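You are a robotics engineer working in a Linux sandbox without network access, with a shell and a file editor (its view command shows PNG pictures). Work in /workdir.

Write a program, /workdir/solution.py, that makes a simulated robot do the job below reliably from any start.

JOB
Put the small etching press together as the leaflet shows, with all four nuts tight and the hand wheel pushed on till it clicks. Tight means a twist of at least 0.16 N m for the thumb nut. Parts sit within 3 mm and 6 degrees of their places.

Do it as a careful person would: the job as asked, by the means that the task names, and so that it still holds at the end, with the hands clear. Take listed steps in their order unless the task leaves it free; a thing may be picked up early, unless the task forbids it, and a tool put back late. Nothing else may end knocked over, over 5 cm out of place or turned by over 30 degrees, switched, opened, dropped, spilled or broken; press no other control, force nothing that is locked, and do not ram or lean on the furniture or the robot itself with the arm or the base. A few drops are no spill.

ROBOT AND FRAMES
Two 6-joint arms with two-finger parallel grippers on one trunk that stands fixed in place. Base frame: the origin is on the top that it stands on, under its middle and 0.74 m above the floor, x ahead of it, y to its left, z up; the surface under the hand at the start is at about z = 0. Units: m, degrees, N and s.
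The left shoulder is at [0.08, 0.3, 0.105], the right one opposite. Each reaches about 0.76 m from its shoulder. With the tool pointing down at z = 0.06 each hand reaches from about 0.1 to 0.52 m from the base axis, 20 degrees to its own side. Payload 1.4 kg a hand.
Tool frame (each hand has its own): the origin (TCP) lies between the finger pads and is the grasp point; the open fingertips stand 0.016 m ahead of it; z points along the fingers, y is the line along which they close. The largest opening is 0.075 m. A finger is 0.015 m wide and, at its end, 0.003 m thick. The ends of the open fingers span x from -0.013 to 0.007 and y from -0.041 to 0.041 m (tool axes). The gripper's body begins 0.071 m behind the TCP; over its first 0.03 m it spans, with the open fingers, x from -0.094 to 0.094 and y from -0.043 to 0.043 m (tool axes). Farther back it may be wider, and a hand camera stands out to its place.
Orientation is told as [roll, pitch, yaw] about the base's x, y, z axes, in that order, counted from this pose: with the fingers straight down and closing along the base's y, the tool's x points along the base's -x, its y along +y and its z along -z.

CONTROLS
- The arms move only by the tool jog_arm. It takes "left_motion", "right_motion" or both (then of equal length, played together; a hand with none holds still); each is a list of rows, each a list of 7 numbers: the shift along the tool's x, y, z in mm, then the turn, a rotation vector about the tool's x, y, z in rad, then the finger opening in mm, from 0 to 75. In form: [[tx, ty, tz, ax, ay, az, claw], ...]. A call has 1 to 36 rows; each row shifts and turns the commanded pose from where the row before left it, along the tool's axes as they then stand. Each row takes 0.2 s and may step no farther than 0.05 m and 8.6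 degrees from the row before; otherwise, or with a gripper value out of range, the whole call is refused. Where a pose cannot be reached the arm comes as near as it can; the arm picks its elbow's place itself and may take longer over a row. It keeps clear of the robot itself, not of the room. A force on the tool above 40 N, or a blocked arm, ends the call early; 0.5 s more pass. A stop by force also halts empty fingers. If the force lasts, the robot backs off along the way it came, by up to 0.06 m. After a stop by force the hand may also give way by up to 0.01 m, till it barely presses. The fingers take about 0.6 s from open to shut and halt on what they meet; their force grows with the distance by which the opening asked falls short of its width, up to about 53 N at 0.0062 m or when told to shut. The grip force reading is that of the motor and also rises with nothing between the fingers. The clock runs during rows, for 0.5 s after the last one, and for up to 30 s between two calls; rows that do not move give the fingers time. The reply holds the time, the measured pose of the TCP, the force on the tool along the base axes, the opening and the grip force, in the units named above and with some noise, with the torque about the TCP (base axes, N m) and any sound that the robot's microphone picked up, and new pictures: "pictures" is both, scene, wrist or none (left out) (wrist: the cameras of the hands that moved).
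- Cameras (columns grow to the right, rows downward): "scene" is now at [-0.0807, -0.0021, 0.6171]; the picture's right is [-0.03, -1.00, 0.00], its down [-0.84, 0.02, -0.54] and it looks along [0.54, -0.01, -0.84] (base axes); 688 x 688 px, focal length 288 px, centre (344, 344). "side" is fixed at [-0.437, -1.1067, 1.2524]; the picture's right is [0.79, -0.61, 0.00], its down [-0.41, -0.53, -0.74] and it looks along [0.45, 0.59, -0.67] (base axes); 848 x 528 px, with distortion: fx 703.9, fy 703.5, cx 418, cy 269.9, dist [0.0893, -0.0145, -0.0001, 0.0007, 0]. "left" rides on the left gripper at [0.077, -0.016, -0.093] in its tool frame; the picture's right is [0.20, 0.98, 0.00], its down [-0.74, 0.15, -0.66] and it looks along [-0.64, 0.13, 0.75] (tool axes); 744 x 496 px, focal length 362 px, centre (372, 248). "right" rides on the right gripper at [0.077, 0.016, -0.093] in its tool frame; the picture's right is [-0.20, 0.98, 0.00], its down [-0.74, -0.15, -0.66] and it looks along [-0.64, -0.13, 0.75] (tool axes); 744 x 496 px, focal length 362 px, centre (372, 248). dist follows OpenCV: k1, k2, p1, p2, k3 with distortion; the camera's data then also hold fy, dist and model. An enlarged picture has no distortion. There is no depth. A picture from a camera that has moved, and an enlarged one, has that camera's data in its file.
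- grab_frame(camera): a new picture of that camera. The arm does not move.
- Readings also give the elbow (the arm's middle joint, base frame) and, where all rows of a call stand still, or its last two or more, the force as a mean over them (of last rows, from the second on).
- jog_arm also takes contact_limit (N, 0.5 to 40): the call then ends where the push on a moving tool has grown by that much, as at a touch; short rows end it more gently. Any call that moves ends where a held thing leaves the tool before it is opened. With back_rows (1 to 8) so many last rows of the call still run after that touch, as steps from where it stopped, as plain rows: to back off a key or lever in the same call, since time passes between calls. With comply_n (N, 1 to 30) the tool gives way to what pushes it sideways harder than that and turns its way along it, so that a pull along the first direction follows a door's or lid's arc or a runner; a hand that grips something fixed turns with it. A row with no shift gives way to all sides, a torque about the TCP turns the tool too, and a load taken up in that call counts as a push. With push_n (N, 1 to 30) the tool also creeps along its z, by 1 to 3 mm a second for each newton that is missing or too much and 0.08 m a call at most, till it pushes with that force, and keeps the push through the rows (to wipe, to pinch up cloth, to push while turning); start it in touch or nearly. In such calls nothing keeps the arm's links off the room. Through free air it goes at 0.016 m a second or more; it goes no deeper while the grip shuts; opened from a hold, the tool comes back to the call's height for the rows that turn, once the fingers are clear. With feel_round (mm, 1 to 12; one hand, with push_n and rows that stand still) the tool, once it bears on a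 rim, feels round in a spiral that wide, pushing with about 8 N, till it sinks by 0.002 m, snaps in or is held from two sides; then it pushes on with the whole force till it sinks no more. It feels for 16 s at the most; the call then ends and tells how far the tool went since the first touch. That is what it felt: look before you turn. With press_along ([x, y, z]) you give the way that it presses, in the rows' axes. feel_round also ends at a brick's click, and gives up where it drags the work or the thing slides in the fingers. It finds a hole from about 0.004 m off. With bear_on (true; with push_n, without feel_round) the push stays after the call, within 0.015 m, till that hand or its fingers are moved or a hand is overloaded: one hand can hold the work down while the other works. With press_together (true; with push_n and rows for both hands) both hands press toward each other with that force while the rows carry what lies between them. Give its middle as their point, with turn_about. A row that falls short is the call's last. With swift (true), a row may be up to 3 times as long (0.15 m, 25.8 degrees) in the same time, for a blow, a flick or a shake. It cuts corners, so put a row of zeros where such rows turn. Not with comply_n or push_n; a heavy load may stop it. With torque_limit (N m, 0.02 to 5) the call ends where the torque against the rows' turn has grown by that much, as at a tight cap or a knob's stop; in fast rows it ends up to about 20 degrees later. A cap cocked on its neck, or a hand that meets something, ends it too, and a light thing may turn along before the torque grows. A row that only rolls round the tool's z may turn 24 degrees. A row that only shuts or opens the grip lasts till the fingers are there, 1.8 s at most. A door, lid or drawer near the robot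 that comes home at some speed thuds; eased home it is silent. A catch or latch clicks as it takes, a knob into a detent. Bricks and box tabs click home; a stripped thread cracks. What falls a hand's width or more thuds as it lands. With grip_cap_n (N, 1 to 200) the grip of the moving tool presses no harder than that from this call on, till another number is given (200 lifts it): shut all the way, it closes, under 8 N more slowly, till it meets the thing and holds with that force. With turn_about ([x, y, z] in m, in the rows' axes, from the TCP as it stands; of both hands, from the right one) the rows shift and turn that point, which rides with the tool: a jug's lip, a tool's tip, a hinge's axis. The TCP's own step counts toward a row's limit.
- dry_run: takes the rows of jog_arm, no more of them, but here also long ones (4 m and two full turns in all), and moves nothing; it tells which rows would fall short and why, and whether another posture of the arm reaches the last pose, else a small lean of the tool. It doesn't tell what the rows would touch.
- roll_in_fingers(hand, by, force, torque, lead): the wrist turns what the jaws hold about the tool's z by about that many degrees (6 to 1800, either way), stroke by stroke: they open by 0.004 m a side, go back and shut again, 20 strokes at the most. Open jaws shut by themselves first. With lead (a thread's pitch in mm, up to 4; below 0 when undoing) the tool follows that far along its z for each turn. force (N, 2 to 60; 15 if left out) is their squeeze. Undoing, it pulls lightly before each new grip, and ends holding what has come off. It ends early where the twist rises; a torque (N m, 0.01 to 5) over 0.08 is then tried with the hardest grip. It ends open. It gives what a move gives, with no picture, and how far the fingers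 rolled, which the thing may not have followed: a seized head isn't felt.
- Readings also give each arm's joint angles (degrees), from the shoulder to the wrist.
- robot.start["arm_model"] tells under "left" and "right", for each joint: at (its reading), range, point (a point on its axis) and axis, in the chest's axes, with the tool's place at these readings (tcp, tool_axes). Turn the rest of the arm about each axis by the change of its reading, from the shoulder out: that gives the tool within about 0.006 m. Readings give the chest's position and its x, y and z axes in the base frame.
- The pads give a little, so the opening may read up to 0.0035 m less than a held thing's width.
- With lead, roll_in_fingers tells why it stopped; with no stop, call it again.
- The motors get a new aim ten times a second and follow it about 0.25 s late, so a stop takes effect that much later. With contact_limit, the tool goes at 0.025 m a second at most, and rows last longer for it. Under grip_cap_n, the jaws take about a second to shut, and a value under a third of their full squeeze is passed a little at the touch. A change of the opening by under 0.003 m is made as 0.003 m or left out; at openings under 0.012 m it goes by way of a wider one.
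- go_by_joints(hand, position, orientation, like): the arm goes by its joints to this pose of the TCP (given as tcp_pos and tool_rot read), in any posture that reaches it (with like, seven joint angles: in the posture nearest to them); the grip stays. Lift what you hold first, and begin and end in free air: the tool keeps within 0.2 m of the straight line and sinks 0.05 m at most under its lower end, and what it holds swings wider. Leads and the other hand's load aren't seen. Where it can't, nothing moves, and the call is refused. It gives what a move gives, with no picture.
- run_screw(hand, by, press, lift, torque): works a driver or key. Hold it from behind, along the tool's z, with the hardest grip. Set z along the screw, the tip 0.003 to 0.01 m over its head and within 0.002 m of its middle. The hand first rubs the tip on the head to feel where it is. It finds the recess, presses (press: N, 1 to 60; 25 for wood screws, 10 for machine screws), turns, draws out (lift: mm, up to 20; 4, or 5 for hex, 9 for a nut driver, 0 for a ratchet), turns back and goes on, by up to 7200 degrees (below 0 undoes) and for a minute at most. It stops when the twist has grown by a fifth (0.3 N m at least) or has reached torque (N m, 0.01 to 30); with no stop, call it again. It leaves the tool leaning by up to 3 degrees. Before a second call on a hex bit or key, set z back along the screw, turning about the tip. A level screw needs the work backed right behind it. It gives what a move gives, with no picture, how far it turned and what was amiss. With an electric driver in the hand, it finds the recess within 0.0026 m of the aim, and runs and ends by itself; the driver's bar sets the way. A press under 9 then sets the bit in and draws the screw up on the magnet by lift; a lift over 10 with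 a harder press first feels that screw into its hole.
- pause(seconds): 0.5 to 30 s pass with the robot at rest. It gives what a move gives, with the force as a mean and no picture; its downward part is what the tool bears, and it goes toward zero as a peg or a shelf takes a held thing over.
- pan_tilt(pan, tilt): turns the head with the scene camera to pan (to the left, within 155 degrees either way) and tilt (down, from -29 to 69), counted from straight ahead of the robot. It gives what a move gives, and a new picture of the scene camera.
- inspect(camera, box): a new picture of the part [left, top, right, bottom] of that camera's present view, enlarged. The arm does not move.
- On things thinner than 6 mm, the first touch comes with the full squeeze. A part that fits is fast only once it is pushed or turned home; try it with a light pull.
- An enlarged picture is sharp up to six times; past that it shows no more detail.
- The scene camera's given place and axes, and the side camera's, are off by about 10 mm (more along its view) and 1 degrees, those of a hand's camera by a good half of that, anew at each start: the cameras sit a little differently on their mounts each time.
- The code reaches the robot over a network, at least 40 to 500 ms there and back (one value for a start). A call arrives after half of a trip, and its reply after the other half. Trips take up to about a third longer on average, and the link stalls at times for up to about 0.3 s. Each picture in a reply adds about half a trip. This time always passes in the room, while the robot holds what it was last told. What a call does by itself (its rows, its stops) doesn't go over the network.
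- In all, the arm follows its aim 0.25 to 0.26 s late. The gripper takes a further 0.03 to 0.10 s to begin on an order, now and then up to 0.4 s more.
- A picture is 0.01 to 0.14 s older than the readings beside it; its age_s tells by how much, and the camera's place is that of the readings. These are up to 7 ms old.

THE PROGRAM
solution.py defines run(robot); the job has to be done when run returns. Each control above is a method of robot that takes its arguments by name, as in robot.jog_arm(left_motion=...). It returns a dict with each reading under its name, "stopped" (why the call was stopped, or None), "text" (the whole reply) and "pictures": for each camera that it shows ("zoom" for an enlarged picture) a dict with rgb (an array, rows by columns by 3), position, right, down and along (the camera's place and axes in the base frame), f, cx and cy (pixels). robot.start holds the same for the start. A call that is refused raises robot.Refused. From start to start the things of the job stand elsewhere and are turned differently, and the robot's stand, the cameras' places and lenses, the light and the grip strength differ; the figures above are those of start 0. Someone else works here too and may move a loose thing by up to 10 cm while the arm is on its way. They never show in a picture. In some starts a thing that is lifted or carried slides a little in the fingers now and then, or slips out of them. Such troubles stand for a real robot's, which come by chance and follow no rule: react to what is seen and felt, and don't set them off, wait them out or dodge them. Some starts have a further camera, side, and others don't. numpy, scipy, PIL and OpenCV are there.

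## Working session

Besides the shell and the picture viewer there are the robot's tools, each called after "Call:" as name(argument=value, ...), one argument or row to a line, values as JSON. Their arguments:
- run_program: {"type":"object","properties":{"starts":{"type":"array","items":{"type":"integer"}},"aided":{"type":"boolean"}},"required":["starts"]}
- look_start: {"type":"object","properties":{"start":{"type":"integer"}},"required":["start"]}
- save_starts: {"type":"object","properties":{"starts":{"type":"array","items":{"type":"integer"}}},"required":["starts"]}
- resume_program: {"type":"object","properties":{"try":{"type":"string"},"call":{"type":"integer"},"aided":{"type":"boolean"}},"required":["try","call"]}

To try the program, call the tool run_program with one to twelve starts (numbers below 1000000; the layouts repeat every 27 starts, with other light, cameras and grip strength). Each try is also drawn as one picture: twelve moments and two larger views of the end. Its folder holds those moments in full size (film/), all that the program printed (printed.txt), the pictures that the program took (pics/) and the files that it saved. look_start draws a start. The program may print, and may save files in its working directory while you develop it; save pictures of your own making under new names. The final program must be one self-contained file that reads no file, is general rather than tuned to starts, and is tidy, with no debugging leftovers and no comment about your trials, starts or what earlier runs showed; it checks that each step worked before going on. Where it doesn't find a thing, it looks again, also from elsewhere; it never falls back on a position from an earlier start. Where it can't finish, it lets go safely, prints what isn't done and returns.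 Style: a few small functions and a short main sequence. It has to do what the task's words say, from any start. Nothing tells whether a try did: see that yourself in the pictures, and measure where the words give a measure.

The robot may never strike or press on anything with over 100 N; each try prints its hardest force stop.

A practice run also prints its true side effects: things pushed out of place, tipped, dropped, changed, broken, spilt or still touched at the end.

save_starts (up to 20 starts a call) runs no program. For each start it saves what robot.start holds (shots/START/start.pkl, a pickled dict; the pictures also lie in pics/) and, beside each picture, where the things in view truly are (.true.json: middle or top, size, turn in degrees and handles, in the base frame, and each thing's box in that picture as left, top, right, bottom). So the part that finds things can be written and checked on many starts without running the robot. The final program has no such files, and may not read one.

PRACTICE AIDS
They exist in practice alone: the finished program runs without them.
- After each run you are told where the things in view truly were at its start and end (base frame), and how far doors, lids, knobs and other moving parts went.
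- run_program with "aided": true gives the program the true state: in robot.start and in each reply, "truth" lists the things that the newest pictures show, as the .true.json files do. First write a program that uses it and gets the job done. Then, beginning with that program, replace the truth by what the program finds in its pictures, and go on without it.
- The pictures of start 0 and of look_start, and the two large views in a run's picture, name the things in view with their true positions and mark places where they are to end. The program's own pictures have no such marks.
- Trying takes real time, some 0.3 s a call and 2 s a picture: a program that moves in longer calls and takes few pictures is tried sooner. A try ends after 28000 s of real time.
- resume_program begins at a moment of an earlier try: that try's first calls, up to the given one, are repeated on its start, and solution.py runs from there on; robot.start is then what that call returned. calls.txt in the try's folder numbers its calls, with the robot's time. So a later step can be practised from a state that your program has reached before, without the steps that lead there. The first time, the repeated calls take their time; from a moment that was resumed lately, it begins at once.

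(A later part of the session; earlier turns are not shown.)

```bash
cd /workdir/dev; cat p_7nut.py p_8wheel.py p_9main.py rig.py build.py lg.py; cat ../solution.py
```

```text
# ---------------------------------------------------------------- the thumb nuts

SNUG = .38  # N m as read, of which about .1 is the wrist's friction


def stroke_poses(arm, part, height):
    """Tool poses round a nut at this height over its seat: clockwise as far as the wrist rolls, and bearing down."""
    stud = upright(arm.frame, arm.frame[2, 3]) @ part.seat
    out = stud[:2, 3] - arm.points[0, :2]
    middle = np.arctan2(out[1], out[0]) / DEG - yaw_of(stud)
    helix = np.linspace((108, max(height, 0)), (-108, max(height - .004, 0)), 30)
    return [stud @ pinch(0, 0, .0065 + z, middle + turn) for turn, z in helix]


def twist_on(arm):
    """Turn on in small steps; tells whether the twist stays at a tight nut's."""
    twists = [0]
    while len(twists) < 16 and arm.q[5] < arm.high[5] - 3 * DEG and min(twists[-2:]) < SNUG:
        arm.send([arm.solve(arm.chain(arm.command)[0] @ spin('z', 2), arm.command)])
        twists.append(arm.reply[arm.side + '_moment'][2])
    note('TWIST', twists, round(arm.width, 1), round(arm.q[5] / DEG, 1))
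    arm.relax()
    return min(twists[-2:]) >= SNUG


def stroke(arm, part, height):
    """Take a new grip on a nut and turn it; tells whether it came tight."""
    poses = stroke_poses(arm, part, height)
    back = [arm.joints(pose(at[:3, :3], poses[0][:3, 3])) for at in poses]
    arm.follow(back[np.argmin([abs(q[5] - arm.q[5]) for q in back])::-1])
    arm.approach(poses[0])
    arm.grip(0)
    try:
        with contextlib.suppress(Trouble):
            arm.follow([arm.joints(at) for at in poses[1:]], False, torque_limit=.18)
        return holds(arm, part) and bool(arm.reply['stopped']) and twist_on(arm)
    finally:
        arm.grip(36)


def tighten(job, arm, part):
    """Turn a nut down its stud, stroke by stroke, till it bears on the bar and is tight."""
    arm.relax()
    arm.grip(36)
    arm.held, tight = np.eye(4), False
    for _ in range(22):
        arm.reset()
        at, score = see_seat(job, arm, part)
        miss = gap(part.seat, at)
        note('NUT', fmt(miss), round(score, 2), tight)
        if score < .5 or norm(miss[:2]) > 3 * MM:
            raise Trouble('the thumb nut is not on its stud')
        if tight and miss[2] < 2 * MM:
            return
        tight = stroke(arm, part, miss[2])
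    raise Trouble('a thumb nut does not get tight')


# ---------------------------------------------------------------- the hand wheel

def back_up(job):
    """Set the right hand's fingertips against the far cheek."""
    def look():
        return job.see_frame(arm, arm.view()) @ shift(y=-.008) @ touch
    arm, touch = job.right, pinch(0, -.0505, .056, 90, 55)
    arm.grip(36)
    arm.held = np.eye(4)
    arm.travel(job.frame @ shift(y=-.03) @ touch, HIGH)
    arm.steer(look, 3 * MM, 3)
    arm.line(arm.frame @ shift(y=.002) @ touch, .003, False)


def press_together(job, rest, forces):
    """Both hands push along the shaft with these forces, each joint led as far as its softness asks."""
    rows = {}
    for arm, q, sign in zip(job.arms, rest, (-1, 1)):
        give = arm.chain(q + arm.errors[:6])[1][:3].T @ job.frame[:3, 1] * sign / STIFFNESS
        rows[arm.side + '_motion'], steps = arm.rows([q + give * force for force in forces])
        arm.command = steps[-1]
    reply = job.robot.jog_arm(**rows)
    for arm in job.arms:
        arm.read(reply)
    return reply


def push_home(job):
    """Push the wheel harder and harder against the other hand, till it clicks."""
    back_up(job)
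    rest = [arm.q for arm in job.arms]
    for force in range(3, 46, 3):
        reply = press_together(job, rest, np.linspace(force - 3, force, 5)[1:])
        clicked = any(sound in reply.get('heard', '') for sound in ('snap', 'click'))
        stopped = reply['stopped'] or 'out of reach' in reply['text']
        note('PUSH', force, reply['left_ft_force'], reply['right_ft_force'], reply.get('heard'))
        if clicked or stopped:
            break
    if stopped:
        for arm in job.arms:
            arm.lose_track()
    else:
        press_together(job, rest, np.linspace(force, 0, force // 2 + 2)[1:])
    if clicked:
        job.left.relax()
        job.left.grip(WHEEL.width + 12)
    job.right.line(shift(*job.frame[:3, 1] * -.03) @ job.right.pose, free=False)
    job.right.park()
    if not clicked:
        raise Trouble('the hand wheel does not click')


# ---------------------------------------------------------------- the job

def left_in_frame(job, arm, part):
    """The pose of a part that was brought to the frame and is not seen anywhere else."""
    if job.brought is part and len(job.loose[part.name]) < sum(other.name == part.name for other in job.todo):
        arm.held = inv(part.grip)
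        hover(job, arm, part)
        at, score = see_seat(job, arm, part, 3)
        note('LEFT IN', fmt(gap(part.seat, at)), round(score, 2))
        return at if score > .65 else None


def fetch(job, arm, part):
    """Take a part up, unless it turns out to sit in its place already; the other arm brings what is too far."""
    at = left_in_frame(job, arm, part)
    if at is not None:
        if seated(part, at, part.slack if part.name == 'thumb nut' else .003):
            return False
        at = arm.frame @ at
    else:
        seek(job, part.name)
        at = job.loose[part.name][0]
    if at[1, 3] * np.sign(arm.points[0, 1]) < -.11:
        other = job.right if arm is job.left else job.left
        straight = part._replace(grip=pinch(0, 0, .017, 0)) if part is WHEEL else part
        take(job, other, straight, at)
        at = put_down(job, other, straight, [(arm, part)])
    take(job, arm, part, at)
    return True


def mount(job):
    """Bring the next part to its seat, make it fast, and see that it sits right."""
    part = job.todo[0]
    arm = getattr(job, part.side)
    if holds(arm, part) or fetch(job, arm, part):
        lay_in(job, arm, part)
        if part is WHEEL:
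            push_home(job)
    if part.name == 'thumb nut':
        tighten(job, arm, part)
    let_go(arm, part, along(job.frame @ part.seat, min(part.clear, .06)))
    at, score = see_seat(job, arm, part)
    note('SEAT', part.name, fmt(gap(part.seat, at)), round(score, 2), tr(robot_log, part.name), tr(robot_log, 'press frame'))
    if score < .5 or not seated(part, at):
        raise Trouble(f'the {part.name} does not sit right')
    job.built = job.built.plus(part.shape, at)
    job.todo.pop(0)


def withdraw(job):
    """After trouble: take the hands back and up, with the part if it is still held."""
    for arm in job.arms:
        with contextlib.suppress(Trouble):
            arm.relax()
            if job.todo and holds(arm, job.todo[0]):
                arm.line(along(arm.pose @ arm.held, .025) @ arm.pose, free=False)
            elif arm.claw == 0:
                arm.grip(min(arm.width + 12, 75))
            arm.line(shift(z=max(HIGH - arm.pose[2, 3], 0)) @ arm.pose, free=False)


def persist(step, job):
    """Do a step; after trouble, look at everything anew and try again."""
    for attempt in range(6):
        try:
            if attempt:
                withdraw(job)
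                survey(job)
            return step(job)
        except (Trouble, job.robot.Refused) as trouble:
            print(f'{trouble}; looking again')
            note('TROUBLE', trouble)
            last = trouble
    raise Trouble(last)


def wake(job):
    """Let each hand's camera measure its own place, then look at the table."""
    for arm in job.arms:
        for outward in (15, 0, 35):
            arm.park(outward)
            if arm.find_fingers():
                break
    survey(job)


def clear_hands(job):
    """Set down what is still held, and park both arms."""
    withdraw(job)
    for arm in job.arms:
        if job.todo and holds(arm, job.todo[0]):
            put_down(job, arm, job.todo[0])
        arm.park()


def run(robot):
    job = Job(robot, [LOWER_ROLLER, BED, FELT, TOP_ROLLER, *BARS, *NUTS, WHEEL])
    try:
        persist(wake, job)
        persist(place_frame, job)
        while job.todo:
            persist(mount, job)
        print('The press is put together.')
    except Trouble as trouble:
        print(f"Stopped: {trouble}. Not done: {', '.join(part.name for part in job.todo)}.")
    with contextlib.suppress(Trouble):
        persist(clear_hands, job)
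"""dev wrapper: logging, overlays of matches, state snapshots"""
import sys, os, pickle, time, glob, importlib.util, shutil
import numpy as np, cv2
from kin import Log, load_log, rundir
if os.getcwd().startswith('/workdir/runs/'):
    shutil.copy('/workdir/dev/press.py','press.py'); sys.path.insert(0,os.getcwd())
import press as P
from press import *
NAME={id(v):k for k,v in SHAPES.items()}
def draw(view,items,scale=2,crop=None):
    im=cv2.resize((255*(view.rgb/255.)**.6).astype(np.uint8),None,fx=scale,fy=scale,interpolation=cv2.INTER_CUBIC); U=[]
    for sh,M in items:
        E,u,n,w=view.outline(sh,M); U.append(u)
        for p,r in zip(u,w): cv2.circle(im,tuple(int(v) for v in ((p+.5)*scale-.5)*16),14,(255,0,0) if r>.5 else (0,255,0),-1,cv2.LINE_AA,4)
    if crop is not None and sum(map(len,U)):
        U=np.vstack(U)*scale; a=np.maximum(U.min(0)-crop,0).astype(int); b=(U.max(0)+crop).astype(int); im=im[a[1]:b[1],a[0]:b[0]]
    return im
SEEN={}
def sname(sh):
    if id(sh) in NAME: return NAME[id(sh)]
    if id(sh) not in SEEN:
        SEEN[id(sh)]=(f'shape{len(SEEN)}',sh); os.makedirs('shapes',exist_ok=True)
        pickle.dump(sh,open(f'shapes/{SEEN[id(sh)][0]}.pkl','wb'))
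    return SEEN[id(sh)][0]
def sget(n,run): return SHAPES[n] if n in SHAPES else pickle.load(open(f'{rundir(run)}/shapes/{n}.pkl','rb'))
def hook(robot,verbose=True):
    robot=Log(robot); raw=P.match; f=open('matches.pkl','wb'); init=P.View.__init__
    def vinit(self,picture,*a,**k): init(self,picture,*a,**k); self.n=robot.n
    def match(view,shape,at,ways,tries=400):
        out=raw(view,shape,at,ways,tries)
        pickle.dump(dict(n=view.n,f=view.f,centre=view.centre,pose=view.pose,bl=[(sname(s),p) for s,p in view.blockers],shape=sname(shape),at=at,ways=ways,tries=tries,out=out),f); f.flush()
        if verbose: note(f'match {sname(shape)} {out[1]:.2f} moved {fmt(gap(at,out[0]))}')
        return out
    follow=P.Arm.follow
    def fol(self,path,*a,**k):
        try: follow(self,path,*a,**k)
        finally: note('   follow miss',fmt(gap(self.place(path[-1]),self.pose)),'dq',np.degrees(self.q-path[-1]).round(2),'bias',np.degrees(self.bias).round(1))
    P.Arm.follow=fol
    P.match=match; P.View.__init__=vinit; P.robot_log=robot; P.note=note; P.fmt=fmt; P.tr=tr
    return robot
def note(*a):
    with open('notes.txt','a') as f: print(P.robot_log.n,*a,file=f)
def truth_survey(job,noise=.008):
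    """stand-in for the scene survey"""
    th={}; rng=np.random.default_rng(1)
    for t in job.robot.start['truth']: th[t['name'],tuple(t['centre'])]=t
    job.trays=[]; job.loose={}
    for t in th.values():
        x,y,z=t['centre']; x,y=np.array([x,y])+rng.normal(size=2)*noise; n=t['name'].replace(' pad',''); yaw=t.get('yaw',0)
        if n=='press frame': job.frame=flat(x,y,0,yaw+180)
        elif 'tray' in n: job.trays.append(flat(x,y,0,yaw))
        elif n in SHAPES:
            z={'lower roller':z,'top roller':z,'bed plate':z-.003,'felt':z-.002,'bearing bar':z,'thumb nut':z-.007,'hand wheel':z-.0145}[n]
            job.loose.setdefault(n,[]).append(flat(x+.01*(n=='top roller'),y,z,yaw+180))
def matches(run):
    out=[]
    with open(rundir(run)+'/matches.pkl','rb') as f:
        while True:
            try: out.append(pickle.load(f))
            except EOFError: return out
def review(run,m):
    files=sorted(glob.glob(f"{rundir(run)}/im/{m['n']:04d}_*.jpg"))
    return View(dict(rgb=cv2.imread(files[0])[...,::-1].copy(),f=m['f'],cx=m['centre'][0]+.5,cy=m['centre'][1]+.5),m['pose'],[(sget(n,run),p) for n,p in m['bl']])
class Pick(pickle.Pickler):
    def persistent_id(s,o): return 'robot' if isinstance(o,Log) else 'S'+NAME[id(o)] if id(o) in NAME else None
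def save(job,tag):
    with open(f'state_{tag}.pkl','wb') as f: Pick(f).dump(job)
    print(f'== {tag}: call {job.robot.n} clock {max(a.reply["clock"] for a in job.arms)}')
def load(robot,run,tag):
    class Un(pickle.Unpickler):
        def persistent_load(s,k): return robot if k=='robot' else SHAPES[k[1:]]
    return Un(open(f'{rundir(run)}/state_{tag}.pkl','rb')).load()
def fmt(d): return f'[{d[0]*1e3:.1f} {d[1]*1e3:.1f} {d[2]*1e3:.1f} | {d[3]/DEG:.1f} {d[4]/DEG:.1f} {d[5]/DEG:.1f}]'
def tr(robot,name): return [(t['centre'],t['yaw'],t['tilt']) for t in robot.truth if name in t['name']]
def txt(r): return [l for l in r['text'].split('\n') if not l.startswith(('clock','left_','right_','chest','head','left joints','right joints'))]
def rebuilt(job):
    old=job.built; job.built=copy.copy(SHAPES['frame']); job.built.planes=job.built.planes+old.planes[len(job.built.planes):]
def tiles(job):
    sc=View(job.robot.start['pictures']['scene']); out=[]
    for y in (.36,-.03,-.42):
        u=np.clip(sc.pixels(np.array([.26,y,0])),115,688-115).round()
        out.append(job.robot.inspect(camera='scene',box=[int(v) for v in (*(u-115),*(u+115))]))
    return out
def fake_survey(job,noise=.006):
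    for arm in job.arms: arm.park()
    job.busy=None; first=job.frame is None
    th={(t['name'],tuple(t['centre'])):t for r in [job.robot.start]*first+tiles(job) for t in r.get('truth') or []}
    rng=np.random.default_rng(job.robot.n); job.trays=[]; job.loose={}
    note('TRUTH',[(t['name'],t['centre'],t.get('yaw'),t.get('tilt')) for t in th.values() if 'tray' not in t['name'] and 'yaw' in t])
    fr=[flat(*t['centre'][:2],0,t['yaw']+180) for t in th.values() if t['name']=='press frame'][0]
    if first or norm(gap(job.frame,fr)[:2])>.02: job.frame_moved(fr)
    for t in th.values():
        x,y,z=t['centre']; l=apply(inv(fr),t['centre']); x,y=np.array([x,y])+rng.normal(size=2)*noise; n=t['name'].replace(' pad',''); yaw=t.get('yaw',0)
        if 'tray' in n: job.trays.append(flat(x,y,0,yaw))
        elif n in SHAPES and not(abs(l[0])<.1 and abs(l[1])<.055):
            z={'lower roller':z,'top roller':z,'bed plate':z-.003,'felt':z-.002,'bearing bar':z,'thumb nut':z-.007,'hand wheel':z-.0145}[n]
            at=flat(x,y,z,yaw+180)
            job.loose.setdefault(n,[]).append(at@shift(y=-.01*(n=='top roller')))
def fake_seek(job,name):
    fake_survey(job)
    if not job.loose.get(name): raise Trouble(f'no {name} is to be seen')

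def report(job):
    """truth of the parts in the frame (aided only)"""
    sc=View(job.robot.pan_tilt(pan=0,tilt=57)['pictures']['scene']); u=sc.pixels(job.frame[:3,3]+(0,0,.04))
    r=job.robot.inspect(camera='scene',box=[int(v) for v in (*(u-65),*(u+65))]); T=[t for t in r.get('truth') or [] if 'yaw' in t]
    fr=[flat(*t['centre'][:2],0,t['yaw']+180) for t in T if t['name']=='press frame']
    if not fr: return
    out=[]
    for t in T:
        l=apply(inv(fr[0]),t['centre'])*1e3
        if abs(l[0])<110 and abs(l[1])<90 and t['name']!='press frame': out.append(f"{t['name'][:9]} {l[0]:.1f},{l[1]:.1f},{l[2]:.1f}"+(f" y{(t['yaw']-yaw_of(fr[0])+90)%180-90:.1f}" if t['name'][:3] in('bed','fel','bea') else ''))
    print('END','; '.join(out)); note('END','; '.join(out))
def snapshots(extra=None):
    raw=P.persist
    def persist(step,job):
        if extra: extra(step,job)
        raw(step,job); tag=step.__name__+(str(11-len(job.todo)) if step is P.mount else '')
        with open(f'state_{tag}.pkl','wb') as f: Pick(f).dump(job)
        note('STATE',tag,max(a.reply["clock"] for a in job.arms)); P.last_job=job
    P.persist=persist
import glob
open('/workdir/dev/press.py','w').write(''.join(open(f).read() for f in sorted(glob.glob('/workdir/dev/p_*.py'))))
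"""lg.py RUN [from to]: table of calls"""
from kin import *; import sys
run=sys.argv[1]; a,b=(int(v) for v in (sys.argv[2:]+['0','9999'][len(sys.argv)-2:])[:2])
notes={}
try:
    for l in open(rundir(run)+'/notes.txt'): n,t=l.split(' ',1); notes.setdefault(int(n),[]).append(t.rstrip())
except FileNotFoundError: pass
for n,name,kw,r in load_log(rundir(run)):
    if not a<=n<=b: continue
    hs=[h for h in('left','right') if h+'_motion' in kw or kw.get('hand')==h]
    for h in hs:
        if not os.environ.get('Q'): print(n,name[:4],h[0],len(kw.get(h+'_motion',[])),(np.array(r[h+'_tcp_pos'])*1e3).round(1).tolist(),r[h+'_tool_rot'],'F',r[h+'_ft_force'],'M',r[h+'_moment'][2],'w',round(r[h+'_width']*1e3,1),round(r[h+'_grasp_force']),('q',np.array(r[h+'_joint angles'])[J6].tolist()) if os.environ.get('J') else '',r['stopped'] or '',[l for l in r['text'].split('\n') if not l.startswith(('clock','left_','right_','chest','head','left joints','right joints'))] or '')
    for t in notes.get(n,[]): print('   ',n,t)
import sys; sys.path.insert(0,'/workdir/dev')
from rig import *
import re
def run(robot):
    robot=hook(robot); job=Job(robot,[]); arm=job.right; arm.grip(67); arm.park(0); rng=np.random.default_rng(0); out=[]
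    for k in range(700):
        r,b,h,lean=rng.uniform(.05,.19),rng.uniform(-80,100),rng.uniform(-110,110),rng.choice([0,0,-15,-30,-40,15])
        at=flat(.08,-.3,0,b)@pinch(r,0,.012,h,lean)
        qs=[arm.joints(shift(z=z)@at) for z in np.linspace(.12,0,16)]
        if norm(gap(arm.place(qs[-1]),at))>.01: continue
        mid=[arm.command+(qs[0]-arm.command)*s for s in np.linspace(0,1,13)[1:]]
        ps=[arm.chain(q)[0] for q in [arm.command]+mid+qs[1:]]
        rows=[[*(untwist(inv(a)@c)/(MM,MM,MM,1,1,1)).tolist(),67.] for a,c in zip(ps,ps[1:])]
        try: t=robot.r.dry_run(right_motion=rows)['text']
        except robot.Refused as e: t='REFUSED '+str(e)
        out.append((r,b,h,lean,mid+qs[1:],t))
        if k<6: print(round(r,3),round(b),round(h),lean,t[:400])
    pickle.dump(out,open('dry.pkl','wb'))
```

```bash
cd /workdir/dev
Q=1 python3 lg.py 28.9 997 1130 | grep -v "match\|follow" | cut -c1-150 | head -120
```

```text
    997 HELD [-0.4 -0.0 -0.9 | -0.1 -0.3 0.3]
    997 PUT [165.0 125.0 0.0 | 0.0 0.0 90.0]
    1001 LOWER [2.8 0.7 12.2 | 0.3 -0.6 0.2]
    1002 LOWER [2.3 -0.1 3.6 | 0.1 -0.5 0.1]
    1003 LOWER [2.4 0.1 3.6 | -0.0 -1.0 0.3]
    1018 STEER [-0.6 1.5 4.2 | 0.9 -0.6 -0.1]
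    1020 STEER [-0.5 0.6 0.0 | 0.6 0.5 0.2]
    1021 GRASP hand wheel [-1.4 0.4 0.1 | 0.7 0.4 0.0]
    1024 HELD [-0.7 -0.2 -0.8 | 0.5 0.3 0.3]
    1028 STEER [1.7 -0.9 3.4 | -0.8 0.5 0.6]
    1030 STEER [-3.2 1.2 7.7 | -0.0 0.6 0.0]
    1032 STEER [-0.7 -0.4 0.2 | -0.4 -0.2 -0.1]
    1034 STEER [-0.8 -0.1 -0.5 | -0.2 -0.4 0.1]
    1036 STEER [-0.1 0.6 -1.3 | -0.3 -0.6 -0.2]
    1037 LOWER [-3.1 -0.1 16.9 | 1.1 0.5 1.2]
    1038 LOWER [-3.5 -0.5 16.3 | 2.3 1.0 2.4]
    1039 LOW hand wheel [-3.2 -0.4 16.9 | 2.2 0.9 2.4]
    1041 STEER [2.5 -2.7 4.8 | -0.3 -0.6 -0.0]
    1043 STEER [-2.0 0.1 1.0 | 0.4 0.2 0.2]
    1045 STEER [-1.6 -1.3 0.0 | 0.0 0.3 0.5]
    1047 STEER [-0.4 0.0 -1.7 | -0.0 -0.2 -0.1]
    1048 LOWER [-7.5 -0.2 18.0 | 1.6 1.3 1.5]
    1049 LOW hand wheel [-7.9 -0.5 17.9 | 1.4 1.6 1.5]
    1051 STEER [2.5 -2.1 4.0 | -0.3 -0.0 -0.3]
    1053 STEER [-1.9 0.3 0.8 | 0.1 -0.1 0.4]
    1055 STEER [-3.3 -0.1 0.6 | 0.2 0.1 0.5]
    1057 STEER [-0.8 -1.0 -0.0 | -0.2 0.2 0.0]
    1059 STEER [-1.7 -1.4 -0.3 | -0.1 0.2 0.4]
    1061 STEER [-1.4 -0.8 -0.6 | 0.0 -0.0 0.5]
    1063 STEER [-0.1 1.5 -1.8 | 0.3 -0.5 -0.2]
    1065 STEER [-0.2 -0.9 -2.1 | -0.2 -0.5 0.4]
    1067 STEER [-0.2 -0.6 -2.1 | -0.1 -0.9 0.4]
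    1068 LOWER [-8.8 -0.3 17.6 | 1.6 1.1 1.6]
    1069 LOW hand wheel [-8.8 -1.0 17.8 | 1.4 1.7 1.6]
    1071 STEER [7.2 -1.5 2.9 | -0.4 -1.1 -0.9]
    1073 STEER [-2.2 0.4 1.0 | 0.0 0.1 0.4]
    1075 STEER [-1.5 0.5 -0.7 | -0.0 -0.4 0.2]
    1077 STEER [-0.2 -0.4 -2.1 | -0.5 -0.9 0.3]
    1078 LOWER [-9.2 -0.5 17.8 | 1.6 1.6 1.6]
    1079 LOW hand wheel [-9.8 -0.7 17.9 | 1.4 2.0 1.7]
    1081 STEER [0.1 -2.6 5.8 | -0.3 -0.5 0.1]
    1083 STEER [-3.0 0.4 1.2 | 0.6 0.4 0.6]
    1085 STEER [-1.5 -0.4 1.2 | -0.0 0.2 0.1]
    1087 STEER [-0.4 -0.1 -0.6 | 0.1 -0.1 0.0]
    1088 LOWER [-2.1 -0.0 16.2 | 1.3 0.3 0.7]
    1089 LOWER [-2.4 -0.2 15.9 | 2.4 0.8 1.7]
    1090 LOW hand wheel [-2.6 -0.1 16.5 | 1.9 0.5 1.7]
    1092 STEER [3.0 -1.1 4.6 | -0.2 -0.4 -0.2]
    1094 STEER [-0.4 0.5 1.0 | 0.1 -0.0 0.0]
    1095 LOWER [-5.3 -0.6 18.0 | 1.2 1.1 0.9]
    1096 LOWER [-8.4 -0.6 17.8 | 2.2 1.9 1.8]
    1097 LOW hand wheel [-8.6 -1.7 17.9 | 2.0 2.0 1.9]
    1099 STEER [2.0 -2.8 4.5 | 0.0 -0.6 -0.2]
    1101 STEER [-0.9 0.8 0.5 | 0.3 0.1 -0.0]
    1103 STEER [-0.4 0.1 -0.4 | 0.2 -0.4 0.1]
    1104 LOWER [-4.2 -0.3 17.4 | 1.5 0.6 0.8]
    1105 LOWER [-4.4 -0.2 17.2 | 1.9 1.4 1.2]
    1106 LOW hand wheel [-3.7 -0.9 17.4 | 1.8 1.7 1.4]
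    1108 STEER [3.9 -2.1 4.7 | -0.2 -0.8 -0.3]
    1110 STEER [-0.4 0.9 0.7 | 0.5 0.1 0.3]
    1112 STEER [-1.4 -0.5 0.5 | 0.1 0.2 0.2]
    1114 STEER [-0.3 -0.0 -0.7 | -0.1 -0.1 -0.0]
    1115 LOWER [-6.3 -1.1 17.9 | 1.2 1.2 0.8]
    1116 LOWER [-8.3 -1.1 17.8 | 1.7 1.6 1.6]
    1117 LOW hand wheel [-8.8 -2.2 17.8 | 1.4 2.0 1.7]
    1119 STEER [1.0 -3.6 5.8 | -0.6 -0.5 -0.3]
    1121 STEER [-1.5 -0.2 0.7 | -0.4 0.0 0.0]
    1123 STEER [-1.4 -0.5 -0.2 | -0.4 0.0 0.0]
    1125 STEER [-0.3 -0.8 -1.9 | -0.6 -0.4 -0.2]
    1127 STEER [-0.9 0.5 -1.3 | -0.2 -0.4 -0.2]
    1129 STEER [-0.3 1.0 -1.9 | -0.1 -0.7 -0.3]
```

```bash
cd /workdir/dev; J=1 python3 lg.py 28.9 1029 1069 | grep -v "match" | cut -c1-220
```

```text
1029 jog_ l 7 [177.3, 75.7, 63.7] [-24.1, -51.7, -70.3] F [2.4, 3.2, 3.2] M -0.13 w 55.1 56 ('q', [37.5, -23.9, 149.2, 20.7, 43.0, -29.5])  
    1029    follow miss [0.4 0.5 -1.7 | 0.1 -0.0 -0.3] dq [-0.22  0.44  0.06 -0.02 -0.22 -0.65] bias [-0.1 -0.9 -0.2 -0.2 -0.6  0.2]
    1030 STEER [-3.2 1.2 7.7 | -0.0 0.6 0.0]
1031 jog_ l 9 [176.5, 68.3, 66.4] [-24.2, -52.3, -70.3] F [1.6, 2.9, 3.4] M -0.1 w 55.1 56 ('q', [39.1, -23.5, 149.0, 18.6, 43.6, -27.4])  
    1031    follow miss [-0.4 0.3 -0.4 | -0.0 -0.2 -0.3] dq [-0.   -0.01  0.08  0.06 -0.09 -0.37] bias [-0.1 -0.9 -0.2 -0.2 -0.6  0.4]
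    1032 STEER [-0.7 -0.4 0.2 | -0.4 -0.2 -0.1]
1033 jog_ l 9 [176.9, 67.6, 66.2] [-24.3, -52.4, -70.1] F [1.5, 1.2, 2.3] M -0.05 w 55.1 56 ('q', [39.1, -23.5, 149.0, 18.2, 43.6, -27.1])  
    1033    follow miss [-0.6 -0.4 -0.8 | 0.1 0.2 0.1] dq [ 0.19  0.14  0.11 -0.28  0.11  0.36] bias [-0.1 -0.9 -0.2 -0.1 -0.6  0.4]
    1034 STEER [-0.8 -0.1 -0.5 | -0.2 -0.4 0.1]
1035 jog_ l 10 [177.9, 66.5, 67.0] [-23.9, -52.7, -70.4] F [3.8, 2.0, 1.4] M -0.14 w 55.1 55 ('q', [39.2, -23.5, 149.1, 17.8, 43.6, -27.1])  
    1035    follow miss [0.9 -1.0 0.6 | -0.1 -0.3 0.0] dq [ 0.15  0.01 -0.07 -0.34  0.21  0.11] bias [-0.1 -0.9 -0.2  0.1 -0.7  0.4]
    1036 STEER [-0.1 0.6 -1.3 | -0.3 -0.6 -0.2]
1037 jog_ l 8 [175.5, 62.0, 65.4] [-25.3, -50.9, -68.3] F [-3.2, 12.8, 0.6] M -0.13 w 55.1 56 ('q', [41.0, -22.4, 148.4, 17.2, 45.4, -24.0])  
    1037    follow miss [-1.2 6.2 -2.6 | 0.8 1.2 0.9] dq [-1.01 -0.49  0.46  1.41 -0.22  0.1 ] bias [-0.1 -0.9 -0.2  0.1 -0.7  0.4]
    1037 LOWER [-3.1 -0.1 16.9 | 1.1 0.5 1.2]
1038 jog_ l 8 [174.7, 61.4, 65.5] [-26.4, -49.8, -66.5] F [-3.1, 20.1, 4.8] M -0.04 w 55.1 56 ('q', [41.4, -22.3, 148.1, 17.6, 46.2, -22.3])  
    1038    follow miss [-2.1 9.4 -2.5 | 1.6 2.4 1.9] dq [-1.41 -0.87  0.32  2.72 -0.01  0.94] bias [-0.1 -0.9 -0.2  0.1 -0.7  0.4]
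    1038 LOWER [-3.5 -0.5 16.3 | 2.3 1.0 2.4]
    1039 LOW hand wheel [-3.2 -0.4 16.9 | 2.2 0.9 2.4]
1040 jog_ l 5 [176.3, 73.5, 70.1] [-24.0, -52.3, -70.2] F [3.4, -4.2, -0.4] M 0.09 w 55.1 56 ('q', [38.0, -25.1, 148.8, 21.0, 43.2, -28.4])  
    1040    follow miss [-0.6 -0.7 2.2 | -0.3 -0.2 0.0] dq [ 0.2  -0.62  0.06 -0.11  0.02  0.37] bias [-0.1 -0.9 -0.2  0.1 -0.7  0.4]
    1041 STEER [2.5 -2.7 4.8 | -0.3 -0.6 -0.0]
1042 jog_ l 9 [176.2, 68.7, 65.4] [-23.7, -51.2, -70.3] F [1.2, 2.7, 3.8] M -0.08 w 55.1 56 ('q', [39.6, -23.5, 148.6, 19.4, 44.8, -27.0])  
    1042    follow miss [-1.5 0.7 -1.3 | 0.2 0.3 0.1] dq [ 0.11 -0.11  0.32 -0.06  0.05  0.22] bias [-0.2 -0.9 -0.4  0.2 -0.7  0.3]
    1043 STEER [-2.0 0.1 1.0 | 0.4 0.2 0.2]
1044 jog_ l 10 [175.3, 67.9, 66.4] [-24.2, -51.5, -70.1] F [-0.4, 2.3, 2.4] M -0.07 w 55.1 56 ('q', [39.6, -23.5, 148.6, 19.1, 44.3, -26.8])  
    1044    follow miss [-1.6 0.1 -0.1 | 0.0 0.4 -0.1] dq [ 0.11 -0.06  0.05  0.17 -0.16  0.19] bias [-0.2 -0.9 -0.4  0.1 -0.6  0.3]
    1045 STEER [-1.6 -1.3 0.0 | 0.0 0.3 0.5]
1046 jog_ l 9 [177.0, 66.1, 66.9] [-23.5, -52.0, -70.7] F [1.1, 2.6, 2.0] M -0.04 w 55.1 56 ('q', [39.8, -23.5, 148.7, 18.4, 44.5, -26.8])  
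    1046    follow miss [0.6 -0.9 -0.4 | 0.0 -0.3 -0.0] dq [ 0.22  0.16 -0.01 -0.37  0.27  0.02] bias [-0.2 -0.9 -0.4  0.3 -0.6  0.3]
    1047 STEER [-0.4 0.0 -1.7 | -0.0 -0.2 -0.1]
1048 jog_ l 8 [174.1, 63.0, 61.4] [-24.7, -49.7, -68.7] F [-5.0, 11.4, -0.5] M -0.09 w 55.1 56 ('q', [41.7, -22.0, 148.5, 17.6, 46.6, -23.9])  
    1048    follow miss [-2.5 7.6 -6.3 | 1.7 1.5 1.2] dq [-0.64 -0.29  0.78  1.45  0.6   0.39] bias [-0.2 -0.9 -0.4  0.3 -0.6  0.3]
    1048 LOWER [-7.5 -0.2 18.0 | 1.6 1.3 1.5]
    1049 LOW hand wheel [-7.9 -0.5 17.9 | 1.4 1.6 1.5]
1050 jog_ l 5 [177.3, 73.0, 70.9] [-23.1, -52.4, -71.0] F [0.4, -4.3, -4.3] M 0.09 w 55.1 56 ('q', [38.2, -25.1, 148.5, 21.1, 43.5, -28.7])  
    1050    follow miss [-0.7 -0.6 2.5 | -0.3 -0.4 0.1] dq [ 0.3  -0.81  0.06 -0.05  0.21  0.41] bias [-0.2 -0.9 -0.4  0.3 -0.6  0.3]
    1051 STEER [2.5 -2.1 4.0 | -0.3 -0.0 -0.3]
1052 jog_ l 9 [176.7, 68.7, 65.8] [-24.0, -51.6, -70.2] F [2.3, 2.9, 2.7] M -0.08 w 55.1 56 ('q', [39.3, -23.4, 148.7, 19.1, 44.2, -27.2])  
    1052    follow miss [-0.9 0.2 -1.2 | 0.2 0.5 -0.1] dq [-0.03  0.38 -0.03  0.16 -0.24 -0.06] bias [-0.1 -1.1 -0.4  0.2 -0.5  0.3]
    1053 STEER [-1.9 0.3 0.8 | 0.1 -0.1 0.4]
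1054 jog_ l 10 [176.1, 68.6, 64.8] [-24.2, -51.6, -70.0] F [1.4, 1.6, 0.7] M -0.1 w 55.1 56 ('q', [39.4, -23.4, 149.0, 18.6, 44.2, -26.9])  
    1054    follow miss [-1.8 0.8 -2.2 | 0.4 0.4 0.1] dq [ 0.23  0.02  0.33 -0.01  0.24  0.29] bias [-0.1 -1.1 -0.4  0.2 -0.6  0.3]
    1055 STEER [-3.3 -0.1 0.6 | 0.2 0.1 0.5]
1056 jog_ l 10 [175.9, 67.8, 67.3] [-23.3, -51.8, -71.0] F [1.3, 3.7, 3.8] M -0.1 w 55.1 57 ('q', [39.7, -23.8, 148.5, 19.3, 44.5, -27.3])  
    1056    follow miss [-0.7 -0.2 -0.3 | 0.1 -0.2 -0.1] dq [ 0.28 -0.11  0.06 -0.02  0.27  0.03] bias [-0.3 -1.  -0.4  0.2 -0.8  0.3]
    1057 STEER [-0.8 -1.0 -0.0 | -0.2 0.2 0.0]
1058 jog_ l 10 [175.5, 67.2, 66.7] [-23.8, -51.7, -70.6] F [1.6, 2.3, 1.7] M -0.12 w 55.1 55 ('q', [39.7, -23.6, 148.6, 19.2, 44.3, -27.1])  
    1058    follow miss [-1.0 -0.1 -1.2 | 0.1 0.4 -0.2] dq [ 0.1   0.31  0.05 -0.03 -0.14  0.03] bias [-0.3 -1.  -0.4  0.2 -0.7  0.3]
    1059 STEER [-1.7 -1.4 -0.3 | -0.1 0.2 0.4]
1060 jog_ l 9 [176.2, 67.4, 66.8] [-23.7, -51.8, -70.5] F [-0.1, 0.7, 2.2] M -0.02 w 55.1 56 ('q', [39.7, -23.6, 148.6, 18.9, 44.4, -26.9])  
    1060    follow miss [0.1 1.3 -0.7 | 0.3 0.2 0.3] dq [-0.19 -0.09  0.08  0.28  0.12  0.09] bias [-0.3 -1.  -0.4  0.1 -0.7  0.3]
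    1061 STEER [-1.4 -0.8 -0.6 | 0.0 -0.0 0.5]
1062 jog_ l 10 [178.3, 66.0, 67.2] [-22.9, -52.2, -70.9] F [2.8, 1.7, 0.8] M -0.11 w 55.1 56 ('q', [39.8, -23.6, 148.7, 18.1, 44.8, -26.7])  
    1062    follow miss [0.9 -0.6 -0.4 | 0.1 -0.3 0.2] dq [ 0.21  0.02  0.05 -0.41  0.5   0.24] bias [-0.3 -1.  -0.4  0.3 -1.   0.3]
    1063 STEER [-0.1 1.5 -1.8 | 0.3 -0.5 -0.2]
1064 jog_ l 10 [176.4, 65.8, 67.7] [-23.8, -52.3, -70.5] F [1.5, -0.1, 0.7] M -0.07 w 55.1 56 ('q', [39.8, -23.6, 148.7, 18.2, 44.2, -26.7])  
    1064    follow miss [-0.4 -0.2 0.3 | -0.2 0.1 -0.1] dq [-0.02 -0.03  0.06 -0.12 -0.22  0.08] bias [-0.3 -1.  -0.4  0.4 -0.9  0.3]
    1065 STEER [-0.2 -0.9 -2.1 | -0.2 -0.5 0.4]
1066 jog_ l 9 [176.5, 65.7, 67.5] [-23.7, -52.3, -70.6] F [1.1, 2.3, 1.2] M -0.07 w 55.1 56 ('q', [39.8, -23.6, 148.8, 18.1, 44.3, -26.6])  
    1066    follow miss [-0.5 -0.2 -0.0 | -0.1 0.1 -0.1] dq [ 0.05  0.05  0.01 -0.   -0.13 -0.03] bias [-0.3 -1.  -0.4  0.4 -0.8  0.3]
    1067 STEER [-0.2 -0.6 -2.1 | -0.1 -0.9 0.4]
1068 jog_ l 8 [173.6, 62.7, 60.8] [-24.1, -49.7, -69.4] F [-3.7, 12.2, -0.2] M -0.14 w 55.1 56 ('q', [42.0, -22.1, 148.6, 17.5, 46.9, -24.1])  
    1068    follow miss [-3.0 7.7 -7.7 | 1.5 1.5 1.2] dq [-0.7  -0.25  1.21  0.86  0.4   0.5 ] bias [-0.3 -1.  -0.4  0.4 -0.8  0.3]
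    1068 LOWER [-8.8 -0.3 17.6 | 1.6 1.1 1.6]
    1069 LOW hand wheel [-8.8 -1.0 17.8 | 1.4 1.7 1.6]
```

```bash
cd /workdir/dev; cat tt.py show.py | head -50; python3 tt.py 28.9 "hand wheel" 1025 1070; python3 tt.py 28.9 "top roller" 900 1070;  python3 tt.py 28.9 "press frame" 900 1070
```

```text
"""tt.py RUN name[,name] [a b]: truth changes"""
from kin import *; import sys
a,b=(int(v) for v in (sys.argv[3:]+['0','9999'][len(sys.argv)-3:])[:2]); last={}
for n,name,kw,r in load_log(rundir(sys.argv[1])):
    if not a<=n<=b or not r.get('pictures'): continue
    cur={}
    for t in r.get('truth') or []:
        if any(k in t['name'] for k in sys.argv[2].split(',')) and 'yaw' in t: cur.setdefault(t['name'][-7:],[]).append((*[round(v*1e3) for v in t['centre']],round(t['yaw']),t['tilt']))
    ch={k:v for k,v in cur.items() if last.get(k)!=v}; last.update(cur)
    if ch: print(n,ch)
"""show.py RUN n1 n2 ... : overlays of the matches made in those pictures"""
from rig import *; from plot import grid
run=sys.argv[1]; M=matches(run); ims=[]; sc=float(os.environ.get('S',1)); cols=int(os.environ.get('C',2))
for n in map(int,sys.argv[2:]):
    ms=[m for m in M if m['n']==n]
    if not ms: im=cv2.imread(sorted(glob.glob(f"{rundir(run)}/im/{n:04d}_*.jpg"))[0])[...,::-1]; im=cv2.resize((255*(im/255.)**.6).astype(np.uint8),None,fx=sc,fy=sc)
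    else: im=draw(review(run,ms[-1]),[(sget(m['shape'],run),m['out'][0]) for m in ms],sc); print(n,[(m['shape'],round(m['out'][1],2)) for m in ms])
    im=np.ascontiguousarray(im); cv2.putText(im,str(n),(5,20),0,.7,(255,255,0),2); ims.append(im)
grid(ims,cols)
1028 {'d wheel': [(173, 88, 65, -10, 91)]}
1030 {'d wheel': [(174, 64, 60, -6, 91)]}
1032 {'d wheel': [(173, 57, 63, -9, 91)]}
1034 {'d wheel': [(173, 56, 62, -9, 92)]}
1036 {'d wheel': [(174, 55, 63, -11, 92)]}
1039 {'d wheel': [(172, 51, 61, 6, 90)]}
1041 {'d wheel': [(172, 61, 66, -11, 92)]}
1043 {'d wheel': [(173, 57, 61, -4, 91)]}
1045 {'d wheel': [(172, 57, 62, -6, 91)]}
1047 {'d wheel': [(174, 55, 63, -8, 91)]}
1049 {'d wheel': [(171, 52, 56, 7, 89)]}
1051 {'d wheel': [(172, 61, 67, -10, 92)]}
1053 {'d wheel': [(173, 57, 62, -7, 91)]}
1055 {'d wheel': [(173, 57, 61, -7, 91)]}
1057 {'d wheel': [(173, 56, 63, -7, 91)]}
1059 {'d wheel': [(172, 56, 63, -7, 91)]}
1061 {'d wheel': [(173, 56, 63, -7, 91)]}
1063 {'d wheel': [(175, 55, 63, -8, 91)]}
1065 {'d wheel': [(173, 54, 64, -10, 92)]}
1067 {'d wheel': [(173, 54, 63, -10, 92)]}
1069 {'d wheel': [(170, 52, 56, 7, 89)]}
900 {' roller': [(173, -21, 62, 180, 90)]}
1039 {' roller': [(173, -23, 62, 180, 91)]}
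1041 {' roller': [(173, -23, 62, 180, 90)]}
900 {'s frame': [(173, -32, 50, 180, 0)]}
```

```bash
cd /workdir/dev; for r in 28.2:957 28.6:953 28.7:1211 28.8:1031; do echo == $r; Q=1 python3 lg.py ${r%:*} ${r#*:} 2000 | grep -v "match\|follow\|PUSH" | cut -c1-110 | tail -n +8 | grep -B1 "LOW\|SEAT" | grep -v '^--'; done
```

```text
== 28.2:957
    996 STEER [-0.0 -0.5 -0.2 | -0.0 -0.3 -0.0]
    997 LOWER [-1.4 0.4 12.4 | 0.4 0.4 -0.0]
    998 LOWER [-1.3 0.5 2.4 | 0.5 0.6 -0.2]
    999 LOWER [-1.9 1.5 0.7 | 1.3 0.8 0.5]
    1000 LOW hand wheel [-1.5 -0.7 0.9 | 1.0 0.2 0.8]
    1007 STEER [-1.6 -0.6 -0.1 | 0.4 -0.8 -0.6]
    1030 SEAT hand wheel [-0.6 0.4 -1.0 | -0.3 0.1 0.1] 0.87 [([0.218, 0.035, 0.062], -1.0, 90)] [([0.217, -0.
== 28.6:953
    999 STEER [-0.2 -0.1 -2.1 | 0.3 -1.0 -0.1]
    1000 LOWER [-1.5 -0.4 9.4 | 0.1 0.3 -0.1]
    1001 LOWER [-1.7 0.8 0.6 | 0.6 0.5 0.3]
    1002 LOWER [-1.9 0.7 0.4 | 1.0 0.7 0.7]
    1003 LOW hand wheel [-2.6 -0.1 0.7 | 0.8 0.7 0.4]
    1012 STEER [-2.9 -2.4 -0.2 | 0.4 -0.5 -0.6]
    1038 SEAT hand wheel [-0.4 -0.4 -1.2 | 0.1 0.1 0.1] 0.86 [([0.197, 0.017, 0.062], -1.0, 90)] [([0.195, -0.
== 28.7:1211
    1251 STEER [0.1 0.1 -1.3 | -0.3 -0.4 -0.2]
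    1252 LOWER [-3.4 1.0 16.8 | 1.4 1.0 0.7]
    1253 LOWER [-2.1 0.2 11.2 | 1.0 0.7 0.6]
    1254 LOWER [-1.7 0.1 2.0 | 0.4 0.3 0.3]
    1255 LOWER [-2.9 0.7 1.2 | 1.0 0.9 0.4]
    1256 LOW hand wheel [-2.5 -0.3 0.8 | 0.8 0.6 0.5]
    1263 STEER [-2.7 0.2 -1.6 | 0.5 -0.7 -0.9]
    1289 SEAT hand wheel [-0.3 0.1 -1.2 | 0.0 0.1 0.1] 0.85 [([0.207, 0.035, 0.062], -6.0, 90)] [([0.201, -0.0
== 28.8:1031
    1071 STEER [-0.6 -0.4 -0.3 | -0.6 -0.2 0.3]
    1072 LOWER [-3.5 -0.1 16.6 | 0.6 0.3 1.5]
    1073 LOWER [-3.8 -0.8 16.4 | 2.2 1.1 3.2]
    1074 LOW hand wheel [-4.1 0.2 16.9 | 2.2 0.7 3.1]
    1100 STEER [0.4 -0.1 -1.3 | -0.1 0.1 -0.2]
    1101 LOWER [-3.4 -0.6 16.5 | 0.9 0.8 1.0]
    1102 LOWER [-4.0 -0.5 16.3 | 2.3 1.5 2.2]
    1103 LOW hand wheel [-3.5 0.3 16.7 | 2.3 1.1 2.2]
    1115 STEER [0.6 0.1 -0.3 | 0.1 0.1 -0.2]
    1116 LOWER [-2.1 0.3 14.4 | 0.2 0.4 0.2]
    1117 LOWER [-0.8 1.0 6.1 | 0.1 0.2 0.1]
    1118 LOWER [-2.3 0.9 1.2 | 0.5 0.6 0.6]
    1119 LOWER [-2.1 1.0 1.2 | 0.5 0.6 0.6]
    1120 LOW hand wheel [-2.1 0.8 1.2 | 0.6 0.4 0.5]
    1129 STEER [0.4 -0.2 -0.2 | 0.3 -0.4 -0.4]
    1150 SEAT hand wheel [-0.3 0.1 -1.2 | 0.1 -0.0 0.1] 0.85 [([0.188, 0.042, 0.062], 1.0, 90)] [([0.19, -0.02
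```

```bash
cd /workdir/runs; for s in 2 5 6 7 8 9; do echo == $s; grep -h "LOW \(bed\|felt\)\|SEAT \(bed\|felt\)\|END" 028_start$s/notes.txt | cut -c1-330; done
```

```text
== 2
185 LOW bed plate [0.8 0.9 -0.8 | -0.3 0.1 -0.0]
190 SEAT bed plate [0.5 0.8 -1.3 | 0.1 -0.1 0.1] 0.93 [([0.218, -0.03, 0.042], -1.0, 0)] [([0.217, -0.031, 0.05], 179.0, 0)]
224 LOW felt [2.7 -0.5 1.3 | 0.2 -0.2 -0.4]
245 LOW felt [1.0 -0.3 1.2 | -0.2 -0.1 -0.4]
250 SEAT felt [0.8 -0.1 -0.8 | -0.0 -0.3 -0.4] 1.0 [([0.218, -0.031, 0.047], 178.0, 0)] [([0.217, -0.031, 0.05], 179.0, 0)]
1042 END lower rol 0.0,0.0,25.0; bed plate 1.0,1.0,42.0 y0.0; felt pad 2.0,-1.0,47.0 y0.0; top rolle -0.2,9.0,62.0; bearing b 0.3,42.0,78.0 y0.0; bearing b -0.3,-41.0,78.0 y-1.0; thumb nut -25.7,40.6,95.0; thumb nut 26.3,40.5,95.0; thumb nut -26.3,-41.5,95.0; thumb nut 25.7,-41.6,95.0; hand whee -0.2,66.0,62.0
== 5
135 LOW bed plate [-2.1 -0.6 -0.8 | -0.2 -0.1 -0.0]
141 LOW bed plate [-1.2 -0.3 -0.8 | -0.2 -0.1 -0.0]
146 SEAT bed plate [-1.2 -0.1 -2.2 | -0.1 -0.5 -0.2] 1.0 [([0.185, -0.032, 0.042], 2.0, 0)] [([0.186, -0.031, 0.05], -178.0, 0)]
175 LOW felt [-1.4 -0.5 3.6 | 0.3 0.2 -0.0]
180 SEAT felt [-1.7 -0.4 -0.6 | -0.0 -0.1 -0.0] 1.0 [([0.185, -0.032, 0.047], -178.0, 0)] [([0.186, -0.031, 0.05], -178.0, 0)]
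1026 END lower rol -0.0,-1.0,25.0; bed plate -1.0,0.0,42.0 y0.0; felt pad 0.0,0.0,47.0 y0.0; top rolle -0.7,10.0,62.0; bearing b 0.4,41.0,78.0 y0.0; bearing b -0.4,-41.0,78.0 y-1.0; thumb nut -25.6,40.9,95.0; thumb nut -25.5,-41.1,95.0; thumb nut 26.6,-41.0,95.0; thumb nut 26.5,41.1,95.0
== 6
155 LOW bed plate [-0.9 1.0 -0.7 | 0.0 -0.1 0.1]
160 SEAT bed plate [-0.7 1.0 -1.9 | -0.0 -0.4 0.0] 1.0 [([0.194, -0.048, 0.042], -2.0, 0)] [([0.195, -0.049, 0.05], 178.0, 0)]
191 LOW felt [-0.2 0.2 2.9 | 0.1 0.2 -0.1]
196 SEAT felt [-0.2 -0.1 -1.1 | 0.1 -0.1 -0.4] 1.0 [([0.194, -0.049, 0.047], 178.0, 0)] [([0.195, -0.049, 0.05], 178.0, 0)]
1050 END lower rol -1.0,1.0,25.0; bed plate -2.0,-0.1,42.0 y-0.0; felt pad 1.1,-2.0,47.0 y-1.0; top rolle -0.3,9.0,62.0; bearing b -0.5,42.0,78.0 y0.0; bearing b -0.6,-40.0,78.0 y0.0; thumb nut -25.6,-40.9,95.0; thumb nut 25.6,40.9,95.0; thumb nut 26.5,-41.1,95.0; thumb nut -26.5,41.1,95.0; hand whee -0.3,66.0,62.0
== 7
136 LOW bed plate [-1.9 -0.9 -0.7 | -0.2 -0.2 -0.2]
148 LOW bed plate [-1.0 -0.3 -0.7 | -0.4 -0.1 -0.0]
153 SEAT bed plate [-0.8 -0.3 -1.6 | -0.1 -0.2 0.0] 0.99 [([0.199, -0.031, 0.042], -6.0, 0)] [([0.2, -0.031, 0.05], 174.0, 0)]
183 LOW felt [-0.1 0.3 2.8 | 0.3 -0.2 -0.0]
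188 SEAT felt [-0.3 0.4 -0.5 | 0.3 -0.2 -0.1] 1.0 [([0.2, -0.03, 0.047], 174.0, 0)] [([0.2, -0.031, 0.05], 174.0, 0)]
1301 END lower rol -1.0,-0.1,25.0; bed plate -1.9,-1.2,42.0 y0.0; felt pad 0.0,0.0,47.0 y0.0; top rolle -0.9,9.0,62.0; bearing b -0.8,-40.3,78.0 y0.0; bearing b -1.3,41.1,78.0 y0.0; thumb nut 25.4,-40.6,95.0; thumb nut -26.9,-41.0,95.0; thumb nut 25.9,40.9,95.0; thumb nut -26.5,41.5,95.0; hand whee -0.9,66.3,62.0
== 8
191 LOW bed plate [0.2 0.2 0.0 | -0.4 -0.2 0.2]
196 SEAT bed plate [0.1 0.2 -1.3 | 0.0 -0.2 0.3] 0.98 [([0.189, -0.024, 0.042], 1.0, 0)] [([0.19, -0.024, 0.05], -179.0, 0)]
253 LOW felt [-1.0 0.2 4.2 | 0.3 0.3 -0.2]
258 SEAT felt [-1.0 0.4 -0.7 | 0.1 -0.0 -0.3] 0.99 [([0.188, -0.024, 0.047], -179.0, 0)] [([0.19, -0.024, 0.05], -179.0, 0)]
1162 END lower rol -1.0,0.0,25.0; bed plate -1.0,0.0,42.0 y0.0; felt pad -0.0,-1.0,47.0 y0.0; top rolle -0.8,9.0,62.0; bearing b -1.3,41.0,78.0 y0.0; bearing b -0.7,-40.0,78.0 y0.0; thumb nut 25.7,40.6,95.0; thumb nut -26.3,40.5,95.0; thumb nut -26.7,-41.5,95.0; thumb nut 25.3,-41.4,95.0; hand whee -0.8,66.0,62.0
== 9
139 LOW bed plate [-0.6 0.3 -0.8 | -0.0 0.1 -0.2]
144 SEAT bed plate [-0.6 0.3 -1.2 | 0.0 0.2 -0.1] 0.97 [([0.172, -0.031, 0.042], 0.0, 0)] [([0.173, -0.032, 0.05], 180.0, 0)]
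177 LOW felt [-0.0 -0.5 4.1 | -0.1 0.3 -0.1]
182 SEAT felt [-0.1 -0.6 -1.4 | 0.1 -0.1 -0.0] 1.0 [([0.173, -0.032, 0.047], 180.0, 0)] [([0.173, -0.032, 0.05], 180.0, 0)]
1215 END lower rol 0.0,-1.0,25.0; bed plate -1.0,0.0,42.0 y0.0; felt pad 1.0,0.0,47.0 y0.0; top rolle 1.0,9.0,62.0; bearing b 0.0,42.0,78.0 y0.0; bearing b 0.0,-40.0,78.0 y0.0; thumb nut 26.0,-41.0,95.0; thumb nut 27.0,41.0,95.0; thumb nut -25.0,41.0,95.0; thumb nut -26.0,-41.0,95.0; hand whee 0.0,66.0,62.0
```

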